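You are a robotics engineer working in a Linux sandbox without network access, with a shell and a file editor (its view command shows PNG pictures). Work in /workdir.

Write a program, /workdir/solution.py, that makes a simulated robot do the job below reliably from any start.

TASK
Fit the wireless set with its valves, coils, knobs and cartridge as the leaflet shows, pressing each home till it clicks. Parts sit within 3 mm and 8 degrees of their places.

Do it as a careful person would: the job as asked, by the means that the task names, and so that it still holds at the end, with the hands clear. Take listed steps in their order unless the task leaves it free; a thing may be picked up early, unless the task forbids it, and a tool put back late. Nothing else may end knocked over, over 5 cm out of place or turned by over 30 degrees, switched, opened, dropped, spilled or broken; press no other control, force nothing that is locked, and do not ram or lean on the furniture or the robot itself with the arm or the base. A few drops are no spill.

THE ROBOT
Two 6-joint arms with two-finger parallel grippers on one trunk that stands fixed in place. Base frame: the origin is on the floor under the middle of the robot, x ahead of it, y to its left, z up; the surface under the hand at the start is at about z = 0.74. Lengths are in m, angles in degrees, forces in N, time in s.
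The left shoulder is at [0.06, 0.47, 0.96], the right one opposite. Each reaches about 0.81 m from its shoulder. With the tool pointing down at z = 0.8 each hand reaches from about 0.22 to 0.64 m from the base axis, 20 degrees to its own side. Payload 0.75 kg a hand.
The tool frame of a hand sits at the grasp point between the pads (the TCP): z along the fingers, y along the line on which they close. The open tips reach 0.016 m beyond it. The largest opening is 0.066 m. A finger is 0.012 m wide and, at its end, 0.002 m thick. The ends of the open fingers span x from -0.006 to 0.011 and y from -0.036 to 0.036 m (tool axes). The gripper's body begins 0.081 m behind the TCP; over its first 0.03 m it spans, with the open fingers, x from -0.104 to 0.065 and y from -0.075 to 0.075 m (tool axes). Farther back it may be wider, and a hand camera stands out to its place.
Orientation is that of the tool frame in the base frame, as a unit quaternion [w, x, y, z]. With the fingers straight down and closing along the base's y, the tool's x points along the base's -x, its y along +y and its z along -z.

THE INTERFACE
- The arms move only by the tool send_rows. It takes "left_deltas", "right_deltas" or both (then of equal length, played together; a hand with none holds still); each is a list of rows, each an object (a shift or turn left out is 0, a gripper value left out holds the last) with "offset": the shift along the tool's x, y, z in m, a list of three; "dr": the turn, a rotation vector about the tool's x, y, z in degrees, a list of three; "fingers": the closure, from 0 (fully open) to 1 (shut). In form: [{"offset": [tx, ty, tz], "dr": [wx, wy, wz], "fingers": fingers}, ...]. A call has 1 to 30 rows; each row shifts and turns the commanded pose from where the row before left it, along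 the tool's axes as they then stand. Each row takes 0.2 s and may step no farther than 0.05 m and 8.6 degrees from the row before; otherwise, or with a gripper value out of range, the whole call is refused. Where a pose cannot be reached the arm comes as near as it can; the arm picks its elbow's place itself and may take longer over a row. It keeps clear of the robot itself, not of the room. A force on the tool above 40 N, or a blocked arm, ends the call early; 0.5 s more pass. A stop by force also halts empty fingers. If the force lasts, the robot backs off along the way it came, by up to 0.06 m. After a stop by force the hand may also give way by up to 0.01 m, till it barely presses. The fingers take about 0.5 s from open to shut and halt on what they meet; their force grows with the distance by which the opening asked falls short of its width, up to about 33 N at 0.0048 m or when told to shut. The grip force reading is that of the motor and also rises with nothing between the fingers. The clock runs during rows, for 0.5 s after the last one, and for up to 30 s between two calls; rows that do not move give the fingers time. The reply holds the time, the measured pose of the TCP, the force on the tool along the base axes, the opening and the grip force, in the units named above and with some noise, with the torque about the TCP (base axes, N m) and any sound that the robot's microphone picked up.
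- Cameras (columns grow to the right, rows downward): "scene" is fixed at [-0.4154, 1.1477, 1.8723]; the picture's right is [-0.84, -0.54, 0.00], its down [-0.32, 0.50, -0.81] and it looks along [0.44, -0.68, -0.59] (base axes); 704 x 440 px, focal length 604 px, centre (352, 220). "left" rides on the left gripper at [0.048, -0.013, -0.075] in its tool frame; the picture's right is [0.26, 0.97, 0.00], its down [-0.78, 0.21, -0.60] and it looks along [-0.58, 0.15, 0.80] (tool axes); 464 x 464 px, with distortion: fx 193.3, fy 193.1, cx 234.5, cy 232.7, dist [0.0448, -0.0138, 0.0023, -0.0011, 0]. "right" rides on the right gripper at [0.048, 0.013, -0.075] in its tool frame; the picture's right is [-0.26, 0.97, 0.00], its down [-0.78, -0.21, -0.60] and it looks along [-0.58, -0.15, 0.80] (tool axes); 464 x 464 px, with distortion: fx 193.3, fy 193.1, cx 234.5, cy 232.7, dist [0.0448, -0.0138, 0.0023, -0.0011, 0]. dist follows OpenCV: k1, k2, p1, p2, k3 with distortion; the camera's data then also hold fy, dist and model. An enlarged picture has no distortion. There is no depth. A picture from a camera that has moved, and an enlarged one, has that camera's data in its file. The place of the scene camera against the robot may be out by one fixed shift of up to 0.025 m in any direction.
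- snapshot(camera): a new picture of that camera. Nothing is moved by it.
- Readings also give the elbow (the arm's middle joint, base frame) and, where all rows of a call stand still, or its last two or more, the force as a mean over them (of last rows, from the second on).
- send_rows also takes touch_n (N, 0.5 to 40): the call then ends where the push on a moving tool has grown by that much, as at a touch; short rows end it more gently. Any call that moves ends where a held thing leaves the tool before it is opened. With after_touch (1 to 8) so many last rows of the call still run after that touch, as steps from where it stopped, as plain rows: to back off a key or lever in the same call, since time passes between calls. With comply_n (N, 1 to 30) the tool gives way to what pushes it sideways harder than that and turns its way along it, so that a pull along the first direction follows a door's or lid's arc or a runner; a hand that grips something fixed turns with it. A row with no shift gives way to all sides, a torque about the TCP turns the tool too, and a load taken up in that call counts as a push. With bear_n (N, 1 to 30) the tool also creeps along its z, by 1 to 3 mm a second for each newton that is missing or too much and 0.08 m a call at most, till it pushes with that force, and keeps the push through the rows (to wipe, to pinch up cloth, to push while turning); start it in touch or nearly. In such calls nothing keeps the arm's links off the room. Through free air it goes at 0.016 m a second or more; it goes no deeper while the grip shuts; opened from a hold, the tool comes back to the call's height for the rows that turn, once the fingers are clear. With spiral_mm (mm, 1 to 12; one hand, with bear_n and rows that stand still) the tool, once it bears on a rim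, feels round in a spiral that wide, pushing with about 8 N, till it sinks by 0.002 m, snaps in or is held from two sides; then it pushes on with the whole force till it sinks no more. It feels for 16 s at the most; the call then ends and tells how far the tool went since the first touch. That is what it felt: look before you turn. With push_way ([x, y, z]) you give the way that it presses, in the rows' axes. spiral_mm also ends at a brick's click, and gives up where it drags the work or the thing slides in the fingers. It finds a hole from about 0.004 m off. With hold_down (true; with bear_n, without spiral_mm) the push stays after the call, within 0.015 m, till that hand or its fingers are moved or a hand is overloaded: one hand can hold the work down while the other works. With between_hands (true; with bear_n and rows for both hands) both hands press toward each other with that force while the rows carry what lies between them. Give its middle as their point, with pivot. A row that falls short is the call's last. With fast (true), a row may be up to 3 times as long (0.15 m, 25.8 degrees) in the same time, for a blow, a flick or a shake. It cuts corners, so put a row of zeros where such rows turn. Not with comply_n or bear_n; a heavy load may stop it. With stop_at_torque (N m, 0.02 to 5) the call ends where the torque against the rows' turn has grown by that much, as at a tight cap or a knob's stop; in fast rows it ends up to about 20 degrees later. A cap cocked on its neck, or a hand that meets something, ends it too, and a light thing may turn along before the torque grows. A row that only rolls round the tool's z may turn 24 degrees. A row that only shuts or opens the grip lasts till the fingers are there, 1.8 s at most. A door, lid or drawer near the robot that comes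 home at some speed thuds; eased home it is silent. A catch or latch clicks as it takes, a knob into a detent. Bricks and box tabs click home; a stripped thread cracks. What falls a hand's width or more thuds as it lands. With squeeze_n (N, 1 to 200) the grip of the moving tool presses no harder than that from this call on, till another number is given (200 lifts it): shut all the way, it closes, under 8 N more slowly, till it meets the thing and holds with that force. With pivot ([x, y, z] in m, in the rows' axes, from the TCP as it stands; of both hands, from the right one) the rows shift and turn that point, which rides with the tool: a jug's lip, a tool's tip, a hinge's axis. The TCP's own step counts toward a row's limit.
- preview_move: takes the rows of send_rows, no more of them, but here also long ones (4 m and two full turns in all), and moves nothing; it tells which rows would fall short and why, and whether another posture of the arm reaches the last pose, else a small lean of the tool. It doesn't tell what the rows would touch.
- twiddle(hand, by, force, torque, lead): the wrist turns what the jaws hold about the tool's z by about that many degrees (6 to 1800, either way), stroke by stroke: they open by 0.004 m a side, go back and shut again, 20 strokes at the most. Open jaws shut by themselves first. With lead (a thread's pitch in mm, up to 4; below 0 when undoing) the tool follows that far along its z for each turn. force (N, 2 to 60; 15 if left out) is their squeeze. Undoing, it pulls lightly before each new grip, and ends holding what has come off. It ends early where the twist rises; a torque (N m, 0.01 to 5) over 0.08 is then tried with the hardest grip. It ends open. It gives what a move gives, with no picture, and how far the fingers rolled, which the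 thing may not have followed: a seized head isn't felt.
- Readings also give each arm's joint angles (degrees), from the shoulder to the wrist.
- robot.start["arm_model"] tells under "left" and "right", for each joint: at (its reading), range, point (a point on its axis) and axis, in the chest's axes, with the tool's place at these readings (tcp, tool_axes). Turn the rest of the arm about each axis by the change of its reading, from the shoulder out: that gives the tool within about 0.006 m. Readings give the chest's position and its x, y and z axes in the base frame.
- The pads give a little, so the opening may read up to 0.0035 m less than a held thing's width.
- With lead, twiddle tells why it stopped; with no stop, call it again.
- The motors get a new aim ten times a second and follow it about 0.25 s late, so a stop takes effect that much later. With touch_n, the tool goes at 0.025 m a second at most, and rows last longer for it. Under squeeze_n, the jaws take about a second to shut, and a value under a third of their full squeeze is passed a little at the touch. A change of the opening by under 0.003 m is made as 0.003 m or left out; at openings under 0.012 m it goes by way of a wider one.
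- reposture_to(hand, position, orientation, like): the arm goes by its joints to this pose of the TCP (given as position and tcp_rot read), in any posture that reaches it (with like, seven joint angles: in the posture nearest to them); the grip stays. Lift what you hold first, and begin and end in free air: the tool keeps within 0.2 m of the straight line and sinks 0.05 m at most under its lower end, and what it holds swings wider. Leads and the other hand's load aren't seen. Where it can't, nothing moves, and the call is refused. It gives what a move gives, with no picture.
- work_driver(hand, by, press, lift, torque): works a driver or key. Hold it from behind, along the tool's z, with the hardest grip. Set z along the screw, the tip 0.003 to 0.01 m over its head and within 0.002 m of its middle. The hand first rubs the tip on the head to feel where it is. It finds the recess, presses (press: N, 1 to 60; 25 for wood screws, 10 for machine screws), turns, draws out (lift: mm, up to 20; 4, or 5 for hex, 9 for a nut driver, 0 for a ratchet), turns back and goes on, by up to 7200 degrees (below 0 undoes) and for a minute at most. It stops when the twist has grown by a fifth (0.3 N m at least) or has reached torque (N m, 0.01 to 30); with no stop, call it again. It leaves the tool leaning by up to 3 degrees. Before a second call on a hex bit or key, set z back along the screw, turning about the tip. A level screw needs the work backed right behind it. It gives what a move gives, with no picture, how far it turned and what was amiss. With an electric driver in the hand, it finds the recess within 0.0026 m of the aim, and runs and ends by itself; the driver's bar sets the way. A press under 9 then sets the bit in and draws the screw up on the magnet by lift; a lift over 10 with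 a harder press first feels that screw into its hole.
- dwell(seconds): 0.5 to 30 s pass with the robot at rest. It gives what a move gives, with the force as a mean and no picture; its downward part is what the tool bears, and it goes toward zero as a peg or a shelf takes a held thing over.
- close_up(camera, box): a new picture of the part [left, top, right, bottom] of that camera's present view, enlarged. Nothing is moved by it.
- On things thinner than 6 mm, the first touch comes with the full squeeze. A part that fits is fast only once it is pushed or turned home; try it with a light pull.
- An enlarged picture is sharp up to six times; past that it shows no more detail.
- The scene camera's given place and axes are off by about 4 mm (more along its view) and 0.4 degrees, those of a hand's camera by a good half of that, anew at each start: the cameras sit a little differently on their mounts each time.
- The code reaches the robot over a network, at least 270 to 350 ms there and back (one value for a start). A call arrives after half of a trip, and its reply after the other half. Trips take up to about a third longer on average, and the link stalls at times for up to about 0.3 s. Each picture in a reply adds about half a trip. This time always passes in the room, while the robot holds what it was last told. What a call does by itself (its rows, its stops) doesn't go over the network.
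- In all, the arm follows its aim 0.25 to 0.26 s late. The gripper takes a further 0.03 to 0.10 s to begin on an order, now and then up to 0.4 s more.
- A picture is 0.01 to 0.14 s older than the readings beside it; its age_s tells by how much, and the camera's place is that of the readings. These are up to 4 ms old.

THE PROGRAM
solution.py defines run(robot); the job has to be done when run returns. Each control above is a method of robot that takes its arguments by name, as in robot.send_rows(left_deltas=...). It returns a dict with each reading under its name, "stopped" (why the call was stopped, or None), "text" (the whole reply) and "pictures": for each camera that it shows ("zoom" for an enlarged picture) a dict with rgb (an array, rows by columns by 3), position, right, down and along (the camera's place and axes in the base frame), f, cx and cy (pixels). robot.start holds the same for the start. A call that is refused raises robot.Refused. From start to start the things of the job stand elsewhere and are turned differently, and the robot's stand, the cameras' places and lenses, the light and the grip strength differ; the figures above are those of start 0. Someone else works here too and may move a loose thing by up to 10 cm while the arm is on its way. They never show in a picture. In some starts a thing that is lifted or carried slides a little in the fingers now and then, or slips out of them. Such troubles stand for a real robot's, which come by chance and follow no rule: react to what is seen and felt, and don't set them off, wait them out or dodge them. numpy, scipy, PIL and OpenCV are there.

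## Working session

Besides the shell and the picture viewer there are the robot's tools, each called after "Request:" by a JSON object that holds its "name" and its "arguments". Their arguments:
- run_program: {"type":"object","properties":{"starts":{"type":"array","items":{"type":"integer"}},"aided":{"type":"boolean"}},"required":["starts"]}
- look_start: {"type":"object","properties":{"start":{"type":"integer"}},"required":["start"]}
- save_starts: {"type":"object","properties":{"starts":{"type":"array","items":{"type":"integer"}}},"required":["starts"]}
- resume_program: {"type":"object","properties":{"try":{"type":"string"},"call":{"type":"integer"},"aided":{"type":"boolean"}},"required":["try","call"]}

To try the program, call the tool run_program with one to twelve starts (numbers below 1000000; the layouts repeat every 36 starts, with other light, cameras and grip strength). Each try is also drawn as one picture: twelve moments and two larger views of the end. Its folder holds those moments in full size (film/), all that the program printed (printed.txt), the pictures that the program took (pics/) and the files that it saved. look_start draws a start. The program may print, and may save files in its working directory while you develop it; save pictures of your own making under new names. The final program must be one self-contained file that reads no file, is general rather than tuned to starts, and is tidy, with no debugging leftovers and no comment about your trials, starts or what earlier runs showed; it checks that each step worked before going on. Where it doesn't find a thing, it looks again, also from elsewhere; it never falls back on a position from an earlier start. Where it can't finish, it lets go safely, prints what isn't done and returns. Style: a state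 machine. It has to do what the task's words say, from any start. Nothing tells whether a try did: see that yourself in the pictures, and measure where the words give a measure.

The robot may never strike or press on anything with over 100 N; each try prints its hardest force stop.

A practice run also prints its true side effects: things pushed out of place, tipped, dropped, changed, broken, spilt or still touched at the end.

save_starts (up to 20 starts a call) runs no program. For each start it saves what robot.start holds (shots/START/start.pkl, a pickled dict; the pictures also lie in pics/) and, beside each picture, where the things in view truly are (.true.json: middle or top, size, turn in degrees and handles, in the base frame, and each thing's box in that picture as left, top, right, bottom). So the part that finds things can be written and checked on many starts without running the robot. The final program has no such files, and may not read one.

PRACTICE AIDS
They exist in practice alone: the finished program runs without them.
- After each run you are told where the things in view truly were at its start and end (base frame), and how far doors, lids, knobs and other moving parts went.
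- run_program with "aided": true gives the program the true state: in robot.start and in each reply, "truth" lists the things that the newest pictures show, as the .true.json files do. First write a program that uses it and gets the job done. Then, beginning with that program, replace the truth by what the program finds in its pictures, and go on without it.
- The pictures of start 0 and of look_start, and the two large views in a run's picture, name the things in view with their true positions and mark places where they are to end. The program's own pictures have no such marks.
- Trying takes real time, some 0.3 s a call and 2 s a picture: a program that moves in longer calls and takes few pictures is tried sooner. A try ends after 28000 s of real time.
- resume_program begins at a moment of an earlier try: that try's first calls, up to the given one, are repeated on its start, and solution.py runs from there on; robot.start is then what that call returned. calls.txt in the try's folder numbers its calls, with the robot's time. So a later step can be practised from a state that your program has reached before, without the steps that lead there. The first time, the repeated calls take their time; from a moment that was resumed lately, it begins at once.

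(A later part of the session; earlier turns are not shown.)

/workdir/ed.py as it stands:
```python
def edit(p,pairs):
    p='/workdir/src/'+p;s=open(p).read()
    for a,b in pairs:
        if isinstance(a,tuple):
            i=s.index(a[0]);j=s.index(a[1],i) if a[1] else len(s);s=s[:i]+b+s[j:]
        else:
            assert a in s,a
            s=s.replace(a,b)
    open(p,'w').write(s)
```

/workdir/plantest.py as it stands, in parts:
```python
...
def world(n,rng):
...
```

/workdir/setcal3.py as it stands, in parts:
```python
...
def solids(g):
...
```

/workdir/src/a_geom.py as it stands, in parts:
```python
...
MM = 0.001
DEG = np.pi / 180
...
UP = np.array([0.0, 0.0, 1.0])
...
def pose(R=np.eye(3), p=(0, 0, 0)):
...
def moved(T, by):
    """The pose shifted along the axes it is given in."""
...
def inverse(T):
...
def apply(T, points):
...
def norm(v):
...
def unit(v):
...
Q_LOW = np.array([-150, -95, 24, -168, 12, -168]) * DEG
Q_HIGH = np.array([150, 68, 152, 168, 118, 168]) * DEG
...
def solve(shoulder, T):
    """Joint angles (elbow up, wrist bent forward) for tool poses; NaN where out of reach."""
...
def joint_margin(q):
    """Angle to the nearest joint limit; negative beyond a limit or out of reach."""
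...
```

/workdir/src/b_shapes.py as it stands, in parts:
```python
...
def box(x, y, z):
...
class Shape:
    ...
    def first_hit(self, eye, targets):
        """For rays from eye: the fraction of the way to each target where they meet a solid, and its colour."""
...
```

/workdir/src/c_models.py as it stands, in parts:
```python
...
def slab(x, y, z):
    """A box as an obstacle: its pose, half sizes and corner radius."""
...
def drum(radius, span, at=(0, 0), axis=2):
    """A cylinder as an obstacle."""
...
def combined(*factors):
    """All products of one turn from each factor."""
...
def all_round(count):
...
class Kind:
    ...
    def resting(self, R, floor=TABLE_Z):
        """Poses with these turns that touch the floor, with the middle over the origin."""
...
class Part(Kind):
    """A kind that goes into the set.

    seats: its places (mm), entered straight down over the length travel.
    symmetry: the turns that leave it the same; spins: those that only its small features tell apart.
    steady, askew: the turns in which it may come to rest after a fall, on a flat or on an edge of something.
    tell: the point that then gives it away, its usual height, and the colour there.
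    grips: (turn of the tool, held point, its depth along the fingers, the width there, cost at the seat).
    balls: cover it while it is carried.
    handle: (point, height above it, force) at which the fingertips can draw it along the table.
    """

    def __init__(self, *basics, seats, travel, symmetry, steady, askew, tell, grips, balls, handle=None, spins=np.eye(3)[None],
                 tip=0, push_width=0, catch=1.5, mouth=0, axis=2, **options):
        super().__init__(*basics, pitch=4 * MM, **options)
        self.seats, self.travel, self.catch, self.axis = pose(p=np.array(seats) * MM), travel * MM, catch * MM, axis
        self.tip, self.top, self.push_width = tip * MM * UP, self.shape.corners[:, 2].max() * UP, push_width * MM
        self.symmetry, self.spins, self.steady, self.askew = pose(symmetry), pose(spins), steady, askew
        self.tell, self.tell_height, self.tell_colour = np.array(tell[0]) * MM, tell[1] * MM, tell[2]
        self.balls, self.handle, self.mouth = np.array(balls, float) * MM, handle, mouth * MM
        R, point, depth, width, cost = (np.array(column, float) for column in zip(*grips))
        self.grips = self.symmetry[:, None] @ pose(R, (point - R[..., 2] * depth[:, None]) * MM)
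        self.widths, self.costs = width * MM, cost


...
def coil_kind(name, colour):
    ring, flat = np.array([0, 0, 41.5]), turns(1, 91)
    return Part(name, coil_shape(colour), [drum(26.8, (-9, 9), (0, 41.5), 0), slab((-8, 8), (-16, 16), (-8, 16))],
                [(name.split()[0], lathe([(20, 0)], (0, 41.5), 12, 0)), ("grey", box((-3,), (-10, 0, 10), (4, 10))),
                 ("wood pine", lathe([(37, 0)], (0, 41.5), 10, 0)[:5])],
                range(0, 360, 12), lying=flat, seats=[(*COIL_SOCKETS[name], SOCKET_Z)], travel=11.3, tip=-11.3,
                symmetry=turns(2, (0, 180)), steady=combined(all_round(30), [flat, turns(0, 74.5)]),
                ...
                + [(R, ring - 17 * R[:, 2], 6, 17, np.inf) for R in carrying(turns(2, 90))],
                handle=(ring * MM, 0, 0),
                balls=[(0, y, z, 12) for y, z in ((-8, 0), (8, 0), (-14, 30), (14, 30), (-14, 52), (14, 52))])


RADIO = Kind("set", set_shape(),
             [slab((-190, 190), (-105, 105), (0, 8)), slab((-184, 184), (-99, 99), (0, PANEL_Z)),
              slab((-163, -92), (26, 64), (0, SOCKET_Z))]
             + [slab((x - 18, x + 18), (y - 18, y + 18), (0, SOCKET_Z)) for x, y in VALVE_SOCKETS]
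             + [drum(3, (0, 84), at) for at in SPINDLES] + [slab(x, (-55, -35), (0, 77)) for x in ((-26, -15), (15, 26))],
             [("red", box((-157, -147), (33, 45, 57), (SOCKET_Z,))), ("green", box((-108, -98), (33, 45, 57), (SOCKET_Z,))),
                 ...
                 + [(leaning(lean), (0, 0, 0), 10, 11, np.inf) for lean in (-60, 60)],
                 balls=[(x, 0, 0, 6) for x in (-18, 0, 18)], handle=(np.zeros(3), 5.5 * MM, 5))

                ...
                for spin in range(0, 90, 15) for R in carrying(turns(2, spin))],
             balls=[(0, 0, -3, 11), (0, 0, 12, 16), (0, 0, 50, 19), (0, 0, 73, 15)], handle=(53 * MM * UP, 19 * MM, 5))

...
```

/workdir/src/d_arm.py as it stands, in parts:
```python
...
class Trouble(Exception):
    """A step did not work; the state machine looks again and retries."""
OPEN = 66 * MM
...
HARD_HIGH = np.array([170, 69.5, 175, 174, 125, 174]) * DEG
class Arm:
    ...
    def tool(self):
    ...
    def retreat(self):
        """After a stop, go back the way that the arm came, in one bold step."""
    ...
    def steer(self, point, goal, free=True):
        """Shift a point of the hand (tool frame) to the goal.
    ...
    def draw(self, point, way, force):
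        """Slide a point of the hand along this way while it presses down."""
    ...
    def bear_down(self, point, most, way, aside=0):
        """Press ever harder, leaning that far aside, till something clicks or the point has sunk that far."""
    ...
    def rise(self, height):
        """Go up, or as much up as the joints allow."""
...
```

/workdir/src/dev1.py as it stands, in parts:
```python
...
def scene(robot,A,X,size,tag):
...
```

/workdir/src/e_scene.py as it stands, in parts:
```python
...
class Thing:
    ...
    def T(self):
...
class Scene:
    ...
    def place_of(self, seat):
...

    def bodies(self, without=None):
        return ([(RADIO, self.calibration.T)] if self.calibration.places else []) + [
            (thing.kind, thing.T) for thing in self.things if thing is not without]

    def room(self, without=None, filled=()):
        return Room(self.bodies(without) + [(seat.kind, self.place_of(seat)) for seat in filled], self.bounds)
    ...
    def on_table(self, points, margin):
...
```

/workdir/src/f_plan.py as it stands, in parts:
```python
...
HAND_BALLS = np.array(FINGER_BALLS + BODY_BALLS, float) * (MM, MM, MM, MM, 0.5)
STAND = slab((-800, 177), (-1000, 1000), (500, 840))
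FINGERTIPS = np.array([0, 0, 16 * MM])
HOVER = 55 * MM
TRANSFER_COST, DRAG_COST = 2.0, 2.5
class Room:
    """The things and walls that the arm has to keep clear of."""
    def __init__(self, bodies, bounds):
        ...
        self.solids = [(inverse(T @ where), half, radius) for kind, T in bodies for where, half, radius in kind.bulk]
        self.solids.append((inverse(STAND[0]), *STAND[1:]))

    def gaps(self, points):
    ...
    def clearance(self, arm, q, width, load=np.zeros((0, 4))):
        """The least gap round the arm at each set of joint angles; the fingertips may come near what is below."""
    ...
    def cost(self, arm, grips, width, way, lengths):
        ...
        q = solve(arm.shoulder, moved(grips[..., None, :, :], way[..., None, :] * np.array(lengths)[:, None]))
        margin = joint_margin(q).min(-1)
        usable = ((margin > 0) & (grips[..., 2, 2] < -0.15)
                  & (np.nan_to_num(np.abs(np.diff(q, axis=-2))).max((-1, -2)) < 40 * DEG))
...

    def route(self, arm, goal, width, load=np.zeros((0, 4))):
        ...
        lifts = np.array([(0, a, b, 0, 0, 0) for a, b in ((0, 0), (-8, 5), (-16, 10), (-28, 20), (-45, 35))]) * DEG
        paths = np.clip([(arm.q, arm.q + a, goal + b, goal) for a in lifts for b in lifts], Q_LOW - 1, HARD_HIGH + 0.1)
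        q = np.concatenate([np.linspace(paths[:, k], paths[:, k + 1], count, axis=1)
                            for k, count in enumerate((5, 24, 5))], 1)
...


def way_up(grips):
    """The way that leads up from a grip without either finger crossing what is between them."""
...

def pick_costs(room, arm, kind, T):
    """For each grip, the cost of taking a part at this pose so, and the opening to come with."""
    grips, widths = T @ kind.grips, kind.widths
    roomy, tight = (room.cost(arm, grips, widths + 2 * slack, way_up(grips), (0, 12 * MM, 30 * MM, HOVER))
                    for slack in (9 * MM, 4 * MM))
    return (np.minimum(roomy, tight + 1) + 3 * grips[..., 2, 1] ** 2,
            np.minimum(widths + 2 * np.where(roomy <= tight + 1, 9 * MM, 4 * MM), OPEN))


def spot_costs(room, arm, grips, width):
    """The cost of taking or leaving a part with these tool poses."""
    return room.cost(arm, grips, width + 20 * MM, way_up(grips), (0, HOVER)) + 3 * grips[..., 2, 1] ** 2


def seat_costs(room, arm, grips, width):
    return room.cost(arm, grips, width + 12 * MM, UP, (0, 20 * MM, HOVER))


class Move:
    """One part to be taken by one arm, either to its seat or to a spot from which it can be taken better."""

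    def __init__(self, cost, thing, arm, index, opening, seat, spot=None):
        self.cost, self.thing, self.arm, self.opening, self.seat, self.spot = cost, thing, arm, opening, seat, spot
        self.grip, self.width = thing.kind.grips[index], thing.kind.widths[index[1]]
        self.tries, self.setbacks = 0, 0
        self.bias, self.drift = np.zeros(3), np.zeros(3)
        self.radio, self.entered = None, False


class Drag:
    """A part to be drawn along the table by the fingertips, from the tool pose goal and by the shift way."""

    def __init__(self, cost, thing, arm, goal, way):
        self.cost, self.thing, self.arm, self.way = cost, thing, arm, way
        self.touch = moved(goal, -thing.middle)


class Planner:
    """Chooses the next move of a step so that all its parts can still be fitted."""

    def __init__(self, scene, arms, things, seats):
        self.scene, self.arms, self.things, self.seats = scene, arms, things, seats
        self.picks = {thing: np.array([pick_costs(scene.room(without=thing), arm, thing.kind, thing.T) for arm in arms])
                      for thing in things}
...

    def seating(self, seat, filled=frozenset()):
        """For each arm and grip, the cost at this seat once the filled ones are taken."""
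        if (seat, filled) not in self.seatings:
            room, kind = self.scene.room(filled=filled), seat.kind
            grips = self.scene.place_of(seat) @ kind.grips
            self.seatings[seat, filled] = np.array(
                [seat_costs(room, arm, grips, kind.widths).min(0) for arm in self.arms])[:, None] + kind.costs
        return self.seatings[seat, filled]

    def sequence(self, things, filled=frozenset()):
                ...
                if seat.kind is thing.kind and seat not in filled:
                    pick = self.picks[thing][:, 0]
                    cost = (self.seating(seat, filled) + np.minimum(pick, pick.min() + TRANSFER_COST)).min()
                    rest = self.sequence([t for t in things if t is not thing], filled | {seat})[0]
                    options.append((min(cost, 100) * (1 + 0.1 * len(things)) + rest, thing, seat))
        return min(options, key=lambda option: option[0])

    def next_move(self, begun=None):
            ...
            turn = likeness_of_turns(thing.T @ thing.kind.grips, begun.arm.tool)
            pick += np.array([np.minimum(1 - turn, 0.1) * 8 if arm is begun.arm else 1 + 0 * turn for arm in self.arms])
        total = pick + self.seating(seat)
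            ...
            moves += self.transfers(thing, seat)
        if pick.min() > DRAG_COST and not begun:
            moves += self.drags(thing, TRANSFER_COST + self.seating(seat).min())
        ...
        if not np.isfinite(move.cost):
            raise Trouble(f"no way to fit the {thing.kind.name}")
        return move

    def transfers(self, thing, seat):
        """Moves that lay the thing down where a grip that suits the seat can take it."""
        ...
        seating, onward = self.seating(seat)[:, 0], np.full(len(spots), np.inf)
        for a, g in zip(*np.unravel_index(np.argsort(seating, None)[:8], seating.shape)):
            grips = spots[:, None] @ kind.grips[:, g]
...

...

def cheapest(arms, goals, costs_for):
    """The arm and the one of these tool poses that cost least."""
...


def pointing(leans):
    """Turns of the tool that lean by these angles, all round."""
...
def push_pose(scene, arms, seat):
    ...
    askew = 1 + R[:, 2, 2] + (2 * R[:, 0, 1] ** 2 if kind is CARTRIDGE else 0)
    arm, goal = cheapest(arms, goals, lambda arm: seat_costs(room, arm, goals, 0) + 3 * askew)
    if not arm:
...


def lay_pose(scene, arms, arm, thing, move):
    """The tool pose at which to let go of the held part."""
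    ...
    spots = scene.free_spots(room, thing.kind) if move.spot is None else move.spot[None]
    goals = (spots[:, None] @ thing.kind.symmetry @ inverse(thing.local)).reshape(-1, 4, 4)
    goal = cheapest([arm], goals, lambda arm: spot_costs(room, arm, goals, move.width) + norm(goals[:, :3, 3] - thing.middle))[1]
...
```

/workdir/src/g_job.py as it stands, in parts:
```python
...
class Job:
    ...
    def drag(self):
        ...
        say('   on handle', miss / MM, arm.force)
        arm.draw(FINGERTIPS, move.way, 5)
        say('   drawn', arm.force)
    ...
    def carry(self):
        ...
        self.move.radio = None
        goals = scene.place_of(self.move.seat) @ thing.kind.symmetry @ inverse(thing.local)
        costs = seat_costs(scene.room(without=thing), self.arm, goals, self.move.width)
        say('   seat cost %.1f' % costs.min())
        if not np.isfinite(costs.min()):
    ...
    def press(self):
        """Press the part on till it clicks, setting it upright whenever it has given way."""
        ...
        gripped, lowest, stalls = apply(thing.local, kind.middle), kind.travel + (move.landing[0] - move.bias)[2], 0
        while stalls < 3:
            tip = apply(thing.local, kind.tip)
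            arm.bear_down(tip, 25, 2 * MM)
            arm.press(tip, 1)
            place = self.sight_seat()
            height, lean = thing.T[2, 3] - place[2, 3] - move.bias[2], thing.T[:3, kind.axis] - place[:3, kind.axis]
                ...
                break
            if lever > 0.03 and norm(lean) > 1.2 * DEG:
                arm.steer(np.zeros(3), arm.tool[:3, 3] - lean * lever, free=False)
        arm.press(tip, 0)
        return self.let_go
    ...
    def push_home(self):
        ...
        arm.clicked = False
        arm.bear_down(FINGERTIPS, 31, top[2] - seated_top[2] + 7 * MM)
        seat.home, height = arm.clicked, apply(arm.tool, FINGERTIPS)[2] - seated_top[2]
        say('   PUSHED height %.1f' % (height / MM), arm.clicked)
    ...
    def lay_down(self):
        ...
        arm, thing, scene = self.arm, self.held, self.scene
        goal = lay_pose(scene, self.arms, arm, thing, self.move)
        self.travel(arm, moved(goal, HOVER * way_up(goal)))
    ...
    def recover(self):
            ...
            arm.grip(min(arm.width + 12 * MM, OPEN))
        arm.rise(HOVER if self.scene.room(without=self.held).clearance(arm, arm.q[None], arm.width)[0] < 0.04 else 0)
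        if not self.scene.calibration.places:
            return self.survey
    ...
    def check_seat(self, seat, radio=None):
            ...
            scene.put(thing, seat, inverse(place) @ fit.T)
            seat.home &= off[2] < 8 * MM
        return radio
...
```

```bash
cd /workdir && cat > p1.py <<'E'
from ed import edit
edit('c_models.py',[
("    handle: (point, height above it, force) at which the fingertips can draw it along the table.","    handle: (point, its depth under the top, how far the fingertips sink in there, force) for drawing it along the table."),
("handle=(ring * MM, 0, 0)","handle=(ring * MM, 8 * MM, 9 * MM, 0)"),
("handle=(np.zeros(3), 5.5 * MM, 5)","handle=(np.zeros(3), 5.5 * MM, 0, 5)"),
("handle=(53 * MM * UP, 19 * MM, 5)","handle=(53 * MM * UP, 19 * MM, 0, 5)"),
])
edit('f_plan.py',[
("STAND = slab((-800, 177), (-1000, 1000), (500, 840))\n","STAND = [slab((-800, 195), (-1000, 1000), (500, 855))] + [drum(90, (500, 1020), (60, y)) for y in (-470, 470)]\n"),
("        self.solids.append((inverse(STAND[0]), *STAND[1:]))\n","        self.solids += [(inverse(where), half, radius) for where, half, radius in STAND]\n"),
("        margin = joint_margin(q).min(-1)\n","        margin = joint_margin(q - arm.errors[:6]).min(-1)\n"),
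('''        paths = np.clip([(arm.q, arm.q + a, goal + b, goal) for a in lifts for b in lifts], Q_LOW - 1, HARD_HIGH + 0.1)
''','''        paths = np.array([(arm.q, arm.q + a, goal + b, goal) for a in lifts for b in lifts])
        paths[:, 1:3, 1:3] = np.clip(paths[:, 1:3, 1:3], (-55 * DEG, 0), (np.pi, Q_HIGH[2]))
'''),
(("def pick_costs(","class Move:"),'''def pick_costs(room, arm, kind, T):
    """For each grip, the cost of taking a part at this pose so, and the opening to come with."""
    grips, widths = T @ kind.grips, kind.widths
    way = way_up(grips)
    roomy, tight = (room.cost(arm, grips, widths + 2 * slack, way, (0, 12 * MM, 30 * MM, HOVER)) for slack in (9 * MM, 4 * MM))
    cost = np.minimum(roomy, tight + 1) + 3 * grips[..., 2, 1] ** 2
    for side in (-1, 1):
        tips = apply(kind.grips, FINGERTIPS) + side * (widths[:, None] / 2 + 4 * MM) * kind.grips[..., :3, 1]
        above = tips + HOVER * way @ T[:3, :3]
        cost[kind.shape.first_hit(above.reshape(-1, 3), tips.reshape(-1, 3))[0].reshape(cost.shape) < 1] = np.inf
    return cost, np.minimum(widths + 2 * np.where(roomy <= tight + 1, 9 * MM, 4 * MM), OPEN)


def spot_costs(room, arm, grips, width):
    """The cost of taking or leaving a part with these tool poses."""
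    return room.cost(arm, grips, width + 20 * MM, way_up(grips), (0, HOVER)) + 3 * grips[..., 2, 1] ** 2


def releases(room, arm, kind, spots, grip, width):
    """Tool poses that leave a part on these spots, aslant where the tool would lean too far, and their costs."""
    way = (spots @ grip)[:, :3, 2]
    slant = np.clip(np.arccos(np.clip(-way[:, 2], -1, 1)) - 55 * DEG, 0, None)
    R = Rotation.from_rotvec(unit(np.cross(way, -UP)) * slant[:, None]).as_matrix() @ spots[:, :3, :3]
    goals = moved(kind.resting(R), apply(spots, kind.middle) * (1, 1, 0)) @ grip
    return goals, spot_costs(room, arm, goals, width) + (slant / (30 * DEG)) ** 2


def seat_costs(room, arm, grips, width, place):
    """The cost of pressing with these tool poses: the shoulder needs room to push, and the camera has to see the place."""
    cost = room.cost(arm, grips, width + 12 * MM, UP, (0, 20 * MM, HOVER))
    usable = np.isfinite(cost)
    shoulder = solve(arm.shoulder, grips[usable])[:, 1] - arm.errors[1]
    eyes = (grips[usable] @ arm.mount)[:, None, None, :3, 3] + box((0,), (0,), (0.015, 0.05))[:, None]
    lines = np.linspace(eyes, place[:3, 3] + box((-0.012, 0.012), (-0.012, 0.012), (0.005,)), 12)[1:-1]
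    cost[usable] += np.clip((shoulder - 59 * DEG) / (4 * DEG), 0, None) ** 2 + 4 * (room.gaps(lines) < 0).any(0).mean((1, 2))
    return cost


'''),
("        self.tries, self.setbacks = 0, 0\n","        self.tries, self.setbacks, self.rethought = 0, 0, 0\n"),
(("        self.picks = {thing","    def seating("),'''        self.picks, self.seatings = {thing: self.picking(thing, scene.room(without=thing)) for thing in things}, {}
        self.late_picks = {thing: self.picking(thing, scene.room(without=things, filled=seats))
                           for thing in things if len(things) > 1}

    def picking(self, thing, room):
        """For each arm, the costs and openings of all grips."""
        return np.array([pick_costs(room, arm, thing.kind, thing.T) for arm in self.arms])

'''),
('''            room, kind = self.scene.room(filled=filled), seat.kind
            grips = self.scene.place_of(seat) @ kind.grips
            self.seatings[seat, filled] = np.array(
                [seat_costs(room, arm, grips, kind.widths).min(0) for arm in self.arms])[:, None] + kind.costs
''','''            room, kind, place = self.scene.room(without=self.things, filled=filled), seat.kind, self.scene.place_of(seat)
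            costs, fit = np.full((len(self.arms), 1, len(kind.costs)), np.inf), np.isfinite(kind.costs)
            costs[:, 0, fit] = [seat_costs(room, arm, place @ kind.grips[:, fit], kind.widths[fit], place).min(0) for arm in self.arms]
            self.seatings[seat, filled] = costs + kind.costs
'''),
("                    pick = self.picks[thing][:, 0]\n                    cost =","                    pick = (self.late_picks if filled else self.picks)[thing][:, 0]\n                    cost ="),
("min(cost, 100) * (1 + 0.1 * len(things)) + rest","min(cost, 30) * (1 - 0.02 * len(things)) + rest"),
("if arm is begun.arm else 1 + 0 * turn for arm in self.arms])","if arm is begun.arm else 1 + 3 * begun.rethought + 0 * turn\n                              for arm in self.arms])"),
('''            raise Trouble(f"no way to fit the {thing.kind.name}")
        return move
''','''            raise Trouble(f"no way to fit the {thing.kind.name}")
        move.rethought = begun.rethought + 1 if begun else 0
        return move
'''),
(("        for a, g in zip(*np.unravel_index(np.argsort(seating","def cheapest("),'''        for arm, costs in zip(self.arms, seating):
            for g in np.argsort(costs)[:5]:
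                grips = spots[:, None] @ kind.grips[:, g]
                top = grips[np.arange(len(spots)), np.argmin(grips[..., 2, 2] + np.abs(grips[..., 2, 1]), 1)]
                onward = np.minimum(onward, costs[g] + spot_costs(room, arm, top, kind.widths[g]))
        pick, opening = self.picks[thing][:, 0], self.picks[thing][:, 1]
        spots, onward, moves = spots[onward < 20], onward[onward < 20], []
        for a, arm in enumerate(self.arms):
            for g in np.argsort(pick[a].min(0))[:12]:
                best = a, pick[a, :, g].argmin(), g
                if np.isfinite(pick[best]) and len(spots):
                    grip = kind.grips[best[1:]]
                    turned = spots @ kind.symmetry[np.argmin((spots[0] @ kind.symmetry @ grip)[:, 2, 2].round(2))]
                    total = (onward + releases(room, arm, kind, turned, grip, kind.widths[g])[1]
                             + 0.5 * norm(spots[:, :3, 3] - thing.T[:3, 3]))
                    moves.append(Move(TRANSFER_COST + pick[best] + total.min(), thing, arm, best[1:], opening[best], seat,
                                      turned[total.argmin()]))
        return moves

    def drags(self, thing, onward):
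        """Moves that draw the thing to where the fingers can get round it."""
        room, kind, outline, moves = self.scene.room(without=thing), thing.kind, apply(thing.T, thing.kind.shape.corners[::5]), []
        point, depth, sink, _ = kind.handle
        top = apply(thing.T, point) + depth * UP
        if outline[:, 2].max() > top[2] + 8 * MM:
            return []
        R = combined(pointing((0, 15, 27, 35, 42, 47, 52)), all_round(12))
        goals = pose(R, top - apply(pose(R), FINGERTIPS - sink * UP))
        starts = np.array([room.cost(arm, goals, 0, UP, (0, 20 * MM, HOVER)) for arm in self.arms])
        for way in (all_round(18)[:, None, 0] * np.array([0.035, 0.07, 0.11, 0.17])[:, None]).reshape(-1, 3):
            gaps = room.gaps(outline + np.linspace(0, way, 9)[:, None]).min(1)
            if gaps.min() < min(gaps[0], 6 * MM) - 1 * MM or gaps[-1] < 8 * MM or not self.scene.on_table(outline + way, 0.02):
                continue
            after = min(pick_costs(room, arm, kind, moved(thing.T, way))[0].min() for arm in self.arms)
            for arm, start in zip(self.arms, starts):
                best = np.argsort(start)[:40]
                length = norm(way)
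                total = np.maximum(start[best], room.cost(arm, goals[best], 0, way / length, np.linspace(0, length, 5)))
                moves.append(Drag(DRAG_COST + total.min() + after + 8 * length + onward, thing, arm, goals[best[total.argmin()]], way))
        return moves


'''),
("        if pick.min() > DRAG_COST and not begun:","        if pick.min() > DRAG_COST and thing.kind.handle and not begun:"),
("seat_costs(room, arm, goals, 0) + 3 * askew","seat_costs(room, arm, goals, 0, place) + 3 * askew"),
(("    goals = (spots[:, None] @ thing.kind.symmetry @ inverse(thing.local))",None),'''    spots = (spots[:, None] @ thing.kind.symmetry).reshape(-1, 4, 4)
    goals, costs = releases(room, arm, thing.kind, spots, inverse(thing.local), move.width)
    if not np.isfinite(costs).any():
        move.spot = None
        raise Trouble(f"no place to put the {thing.kind.name}")
    return goals[np.argmin(costs + norm(goals[:, :3, 3] - thing.middle))]
'''),
("def lay_pose(scene, arms, arm, thing, move):","def lay_pose(scene, arm, thing, move):"),
])
edit('e_scene.py',[
('''    def bodies(self, without=None):
        return ([(RADIO, self.calibration.T)] if self.calibration.places else []) + [
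            (thing.kind, thing.T) for thing in self.things if thing is not without]
''','''    def bodies(self, without=None):
        """The kinds and poses of all that is known, but for one thing or a list of them."""
        return ([(RADIO, self.calibration.T)] if self.calibration.places else []) + [
            (thing.kind, thing.T) for thing in self.things if thing not in np.ravel(without)]
''')])
edit('g_job.py',[
("        arm.draw(FINGERTIPS, move.way, 5)","        arm.draw(FINGERTIPS, move.way, thing.kind.handle[-1])"),
('''        goals = scene.place_of(self.move.seat) @ thing.kind.symmetry @ inverse(thing.local)
        costs = seat_costs(scene.room(without=thing), self.arm, goals, self.move.width)
''','''        place = scene.place_of(self.move.seat)
        goals = place @ thing.kind.symmetry @ inverse(thing.local)
        costs = seat_costs(scene.room(without=thing), self.arm, goals, self.move.width, place)
'''),
('''        while stalls < 3:
            tip = apply(thing.local, kind.tip)
            arm.bear_down(tip, 25, 2 * MM)
            arm.press(tip, 1)
''','''        aside = np.zeros(3)
        while stalls < 3:
            tip = apply(thing.local, kind.tip)
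            arm.bear_down(tip, 25 + 3 * (stalls > 0 and move.entered), 2 * MM, aside)
'''),
('''            if lever > 0.03 and norm(lean) > 1.2 * DEG:
                arm.steer(np.zeros(3), arm.tool[:3, 3] - lean * lever, free=False)
''','''            aside = -lean * lever * (lever > 0.03)
            if norm(aside) > 1.2 * MM:
                aside = -arm.steer(np.zeros(3), arm.tool[:3, 3] + aside, free=False)
'''),
("        arm.bear_down(FINGERTIPS, 31, top[2] - seated_top[2] + 7 * MM)\n","        arm.bear_down(FINGERTIPS, 31, top[2] - seated_top[2] + 7 * MM, np.clip(seated_top - top, -4 * MM, 4 * MM))\n"),
("lay_pose(scene, self.arms, arm, thing, self.move)","lay_pose(scene, arm, thing, self.move)"),
('''        arm.rise(HOVER if self.scene.room(without=self.held).clearance(arm, arm.q[None], arm.width)[0] < 0.04 else 0)
''','''        if arm.halted:
            arm.retreat()
        if self.scene.room(without=self.held).clearance(arm, arm.q[None], arm.width)[0] < 0.04:
            arm.rise(HOVER)
'''),
("            seat.home &= off[2] < 8 * MM","            seat.home &= off[2] < 9 * MM"),
])
E
python3 p1.py && ./build.sh && cat > t4.py <<'E'
from plantest import *
arms,sc=world(15,np.random.default_rng(0));room=Room([],np.array([0,2,-2,2]))
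for a,q in ((1,[74.2,64,42.5,-12.1,44.6,-160.3]),(1,[74.3,66.5,39.9,-13.5,45.5,-159.9]),(1,[73.9,60.7,43.2,-12.6,47.7,-160.6]),(0,[-22.9,-82.6,175.4,-68.4,51.1,46.4])):
    print(room.clearance(arms[a],np.array([q])*DEG,.066)/MM)
E
python3 t4.py; (python3 plantest.py $(seq 0 17) > v/a.txt &) ; python3 plantest.py $(seq 18 35) > v/b.txt; sleep 20; cat v/a.txt v/b.txt | paste -sd'|'
```

```text
[-22.578]
[-20.841]
[-3.601]
[-27.796]
Still running in the background as job /tmp/bash_jobs.1000/348b01d4ed0d (pid 8220).
```

```bash
cd /workdir; pgrep -af plantest; cat v/a.txt v/b.txt | paste -sd'|'; cat /tmp/bash_jobs.1000/348b01d4ed0d/stderr | tail -5
```

```text
0 24s|1 30s|2 FAIL no way to fit the green coil 22s|3 24s|4 >Kl30:3.8 18s|5 >Rl105:9.8 >Gl90:9.5 >Vr75:6.2 47s|6 Vr60:4.0 27s|7 ~Vr35:4.8 31s|8 FAIL no way to fit the green coil 30s|9 FAIL no way to fit the knob 37s|10 44s|11 Gl59:3.2 13s|12 18s|13 >Vr75:4.6 42s|14 Vr40:3.1 49s|15 >Rl105:7.5 Rl59:5.4 25s|16 34s|17 ~Vr35:4.8 ~Vr70:5.1 68s|18 >Rr103:5.5 Rr40:3.4 >Vr90:3.1 51s|19 17s|20 >Kl25:7.4 32s|21 >Kl45:5.5 Rl66:3.4 21s|22 29s|23 36s|24 ~Vr35:5.3 >Vr90:3.6 54s|25 >Rr76:3.1 15s|26 31s|27 Vr60:6.8 28s|28 29s|29 >Rl86:4.8 21s|30 42s|31 >Vr105:3.3 34s|32 >Kl45:9.3 ~Vr70:5.2 >Vr90:3.9 61s|33 43s|34 19s|35 18s
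```

```bash
cd /workdir && sed -i 's/slab((-800, 195), (-1000, 1000), (500, 855))/slab((-800, 185), (-1000, 1000), (500, 847))/' src/f_plan.py && cat > t4.py <<'E'
from plantest import *
for n,name in ((2,'green'),(8,'green'),(9,'knob'),(32,'knob')):
    arms,sc=world(n,np.random.default_rng(0))
    for t in sc.things:
      if t.kind.name.startswith(name):
        room=sc.room(without=t);k=t.kind
        pc=[pick_costs(room,a,k,t.T)[0].min() for a in arms]
        if min(pc)<2: continue
        print(n,k.name,t.middle,'picks',np.array(pc))
        top=apply(t.T,(0,0,.0415))+8*MM*UP if name=='green' else t.middle+.011*UP
        R=combined(pointing((27,35,42,47,52,57,62)),all_round(24))
        for sink in (9*MM,5*MM):
          goals=pose(R,top-apply(pose(R),FINGERTIPS-sink*UP))
          for a in arms:
            q=solve(a.shoulder,goals);ok=np.isfinite(q).all(1);ok[ok]=(q[ok,1]<70*DEG)&(joint_margin(np.c_[q[ok,0],0*q[ok,1],q[ok,2:]])>0)
            if not ok.any(): print('  ',a.side,'none');continue
            g=room.clearance(a,q[ok],0)
            print('  ',sink,a.side,[ '%.0f:%.0f'%(lim,g[q[ok,1]<lim*DEG].max()/MM) for lim in (64,66,67,68,69,70) if (q[ok,1]<lim*DEG).any()],np.round(q[ok][g.argmax()]/DEG),'tilt %.0f'%(np.arccos(-goals[ok][g.argmax()][2,2])/DEG))
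E
python3 t4.py; python3 t2.py 9 32 20 21 27
```

```text
2 green coil [ 0.616 -0.011  0.749] picks [inf inf]
   left none
   0.009000000000000001 right ['64:-20', '66:-17', '67:-17', '68:-10', '69:-10', '70:-6'] [ 44.  70.  39. -33.  38.  65.] tilt 42
   0.005 left ['70:17'] [-41.  69.  45. -14.  14.  91.] tilt 52
   0.005 right ['64:-21', '66:-18', '67:-11', '68:-11', '69:-6', '70:-6'] [ 45.  69.  41. -33.  37.  66.] tilt 42
8 green coil [0.597 0.008 0.749] picks [inf inf]
   0.009000000000000001 left ['66:-15', '67:-15', '68:-9', '69:-5', '70:-5'] [-35.  68.  45. -41.  29.  55.] tilt 47
   0.009000000000000001 right ['68:-21', '69:-21', '70:-16'] [ 40.  70.  42.  10.  21. -27.] tilt 47
   0.005 left ['64:-31', '66:-14', '67:-7', '68:-6', '69:-6', '70:-3'] [-35.  69.  39. -29.  36.  58.] tilt 42
   0.005 right ['68:-29', '69:-18', '70:-10'] [ 36.  70.  44.  50.  25. -63.] tilt 52
9 knob [0.604 0.001 0.751] picks [inf inf]
   0.009000000000000001 left ['66:-4', '67:3', '68:10', '69:10', '70:10'] [-36.  68.  45. -39.  29. 157.] tilt 47
   0.009000000000000001 right ['66:-14', '67:-12', '68:-11', '69:-10', '70:-10'] [  36.   68.   44.   38.   29. -156.] tilt 47
   0.005 left ['64:-5', '66:3', '67:11', '68:11', '69:11', '70:12'] [-36.  69.  39. -27.  36. 161.] tilt 42
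   0.005 right ['64:-34', '66:-13', '67:-11', '68:-6', '69:-6', '70:0'] [  36.   70.   38.   27.   36. -160.] tilt 42
32 knob [0.602 0.053 0.751] picks [7.161   inf]
   0.009000000000000001 left ['64:4', '66:5', '67:5', '68:9', '69:9', '70:9'] [-29.  67.  44. -42.  46. 160.] tilt 42
   right none
   0.005 left ['64:7', '66:7', '67:11', '68:11', '69:11', '70:16'] [-34.  70.  31. -14.  55. 152.] tilt 27
   right none
```

View /workdir/v/m.png

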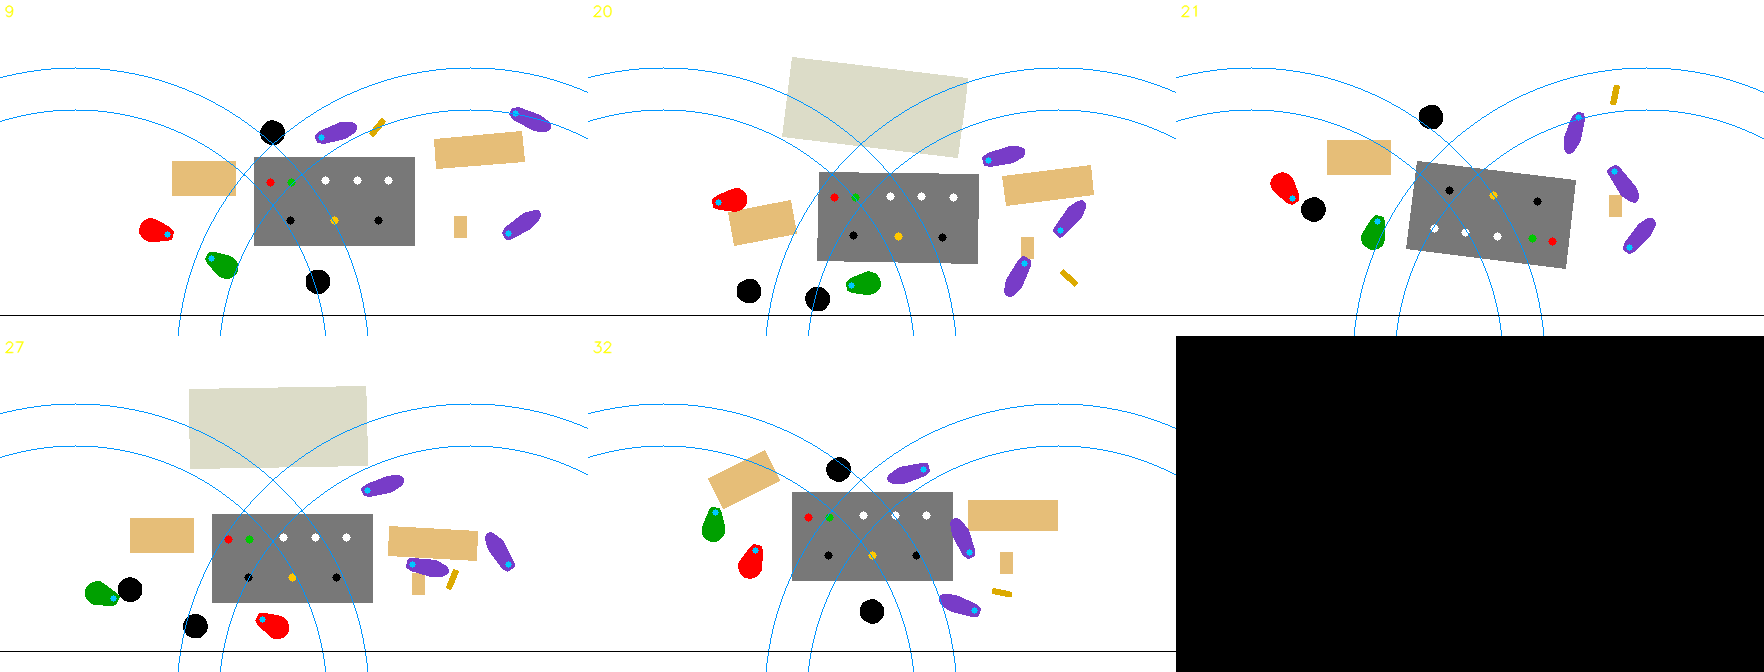

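```bash
cd /workdir && wc -l src/*.py && ls
```

```text
   133 src/a_geom.py
   296 src/b_shapes.py
   257 src/c_models.py
   267 src/d_arm.py
    54 src/dev0.py
    20 src/dev1.py
    17 src/e1.py
    30 src/e10.py
    10 src/e11.py
    21 src/e12.py
    19 src/e13.py
    23 src/e14.py
    37 src/e2.py
    10 src/e3.py
    27 src/e4.py
    16 src/e5.py
    28 src/e6.py
    11 src/e7.py
    14 src/e8.py
    18 src/e9.py
   102 src/e_find.py
   244 src/e_scene.py
   281 src/f_plan.py
   429 src/g_job.py
    27 src/kin.py
    25 src/x1.py
    25 src/x2.py
    52 src/zdev.py
  2493 total
armcal.py
ba.py
build.sh
cal3.pkl
clipcal.py
coilcal.py
devlib.py
ed.py
lay.py
mont.py
oddtest.py
ortho.py
p1.py
partcal.py
partcal2.py
pics
plantest.py
runs
setcal.py
setcal2.py
setcal3.py
setcal4.py
shots
show.py
sm.py
solution.py
src
start0
surv.py
sysid.py
t.py
t1.py
t2.py
t3.py
t4.py
tr.sh
v
```

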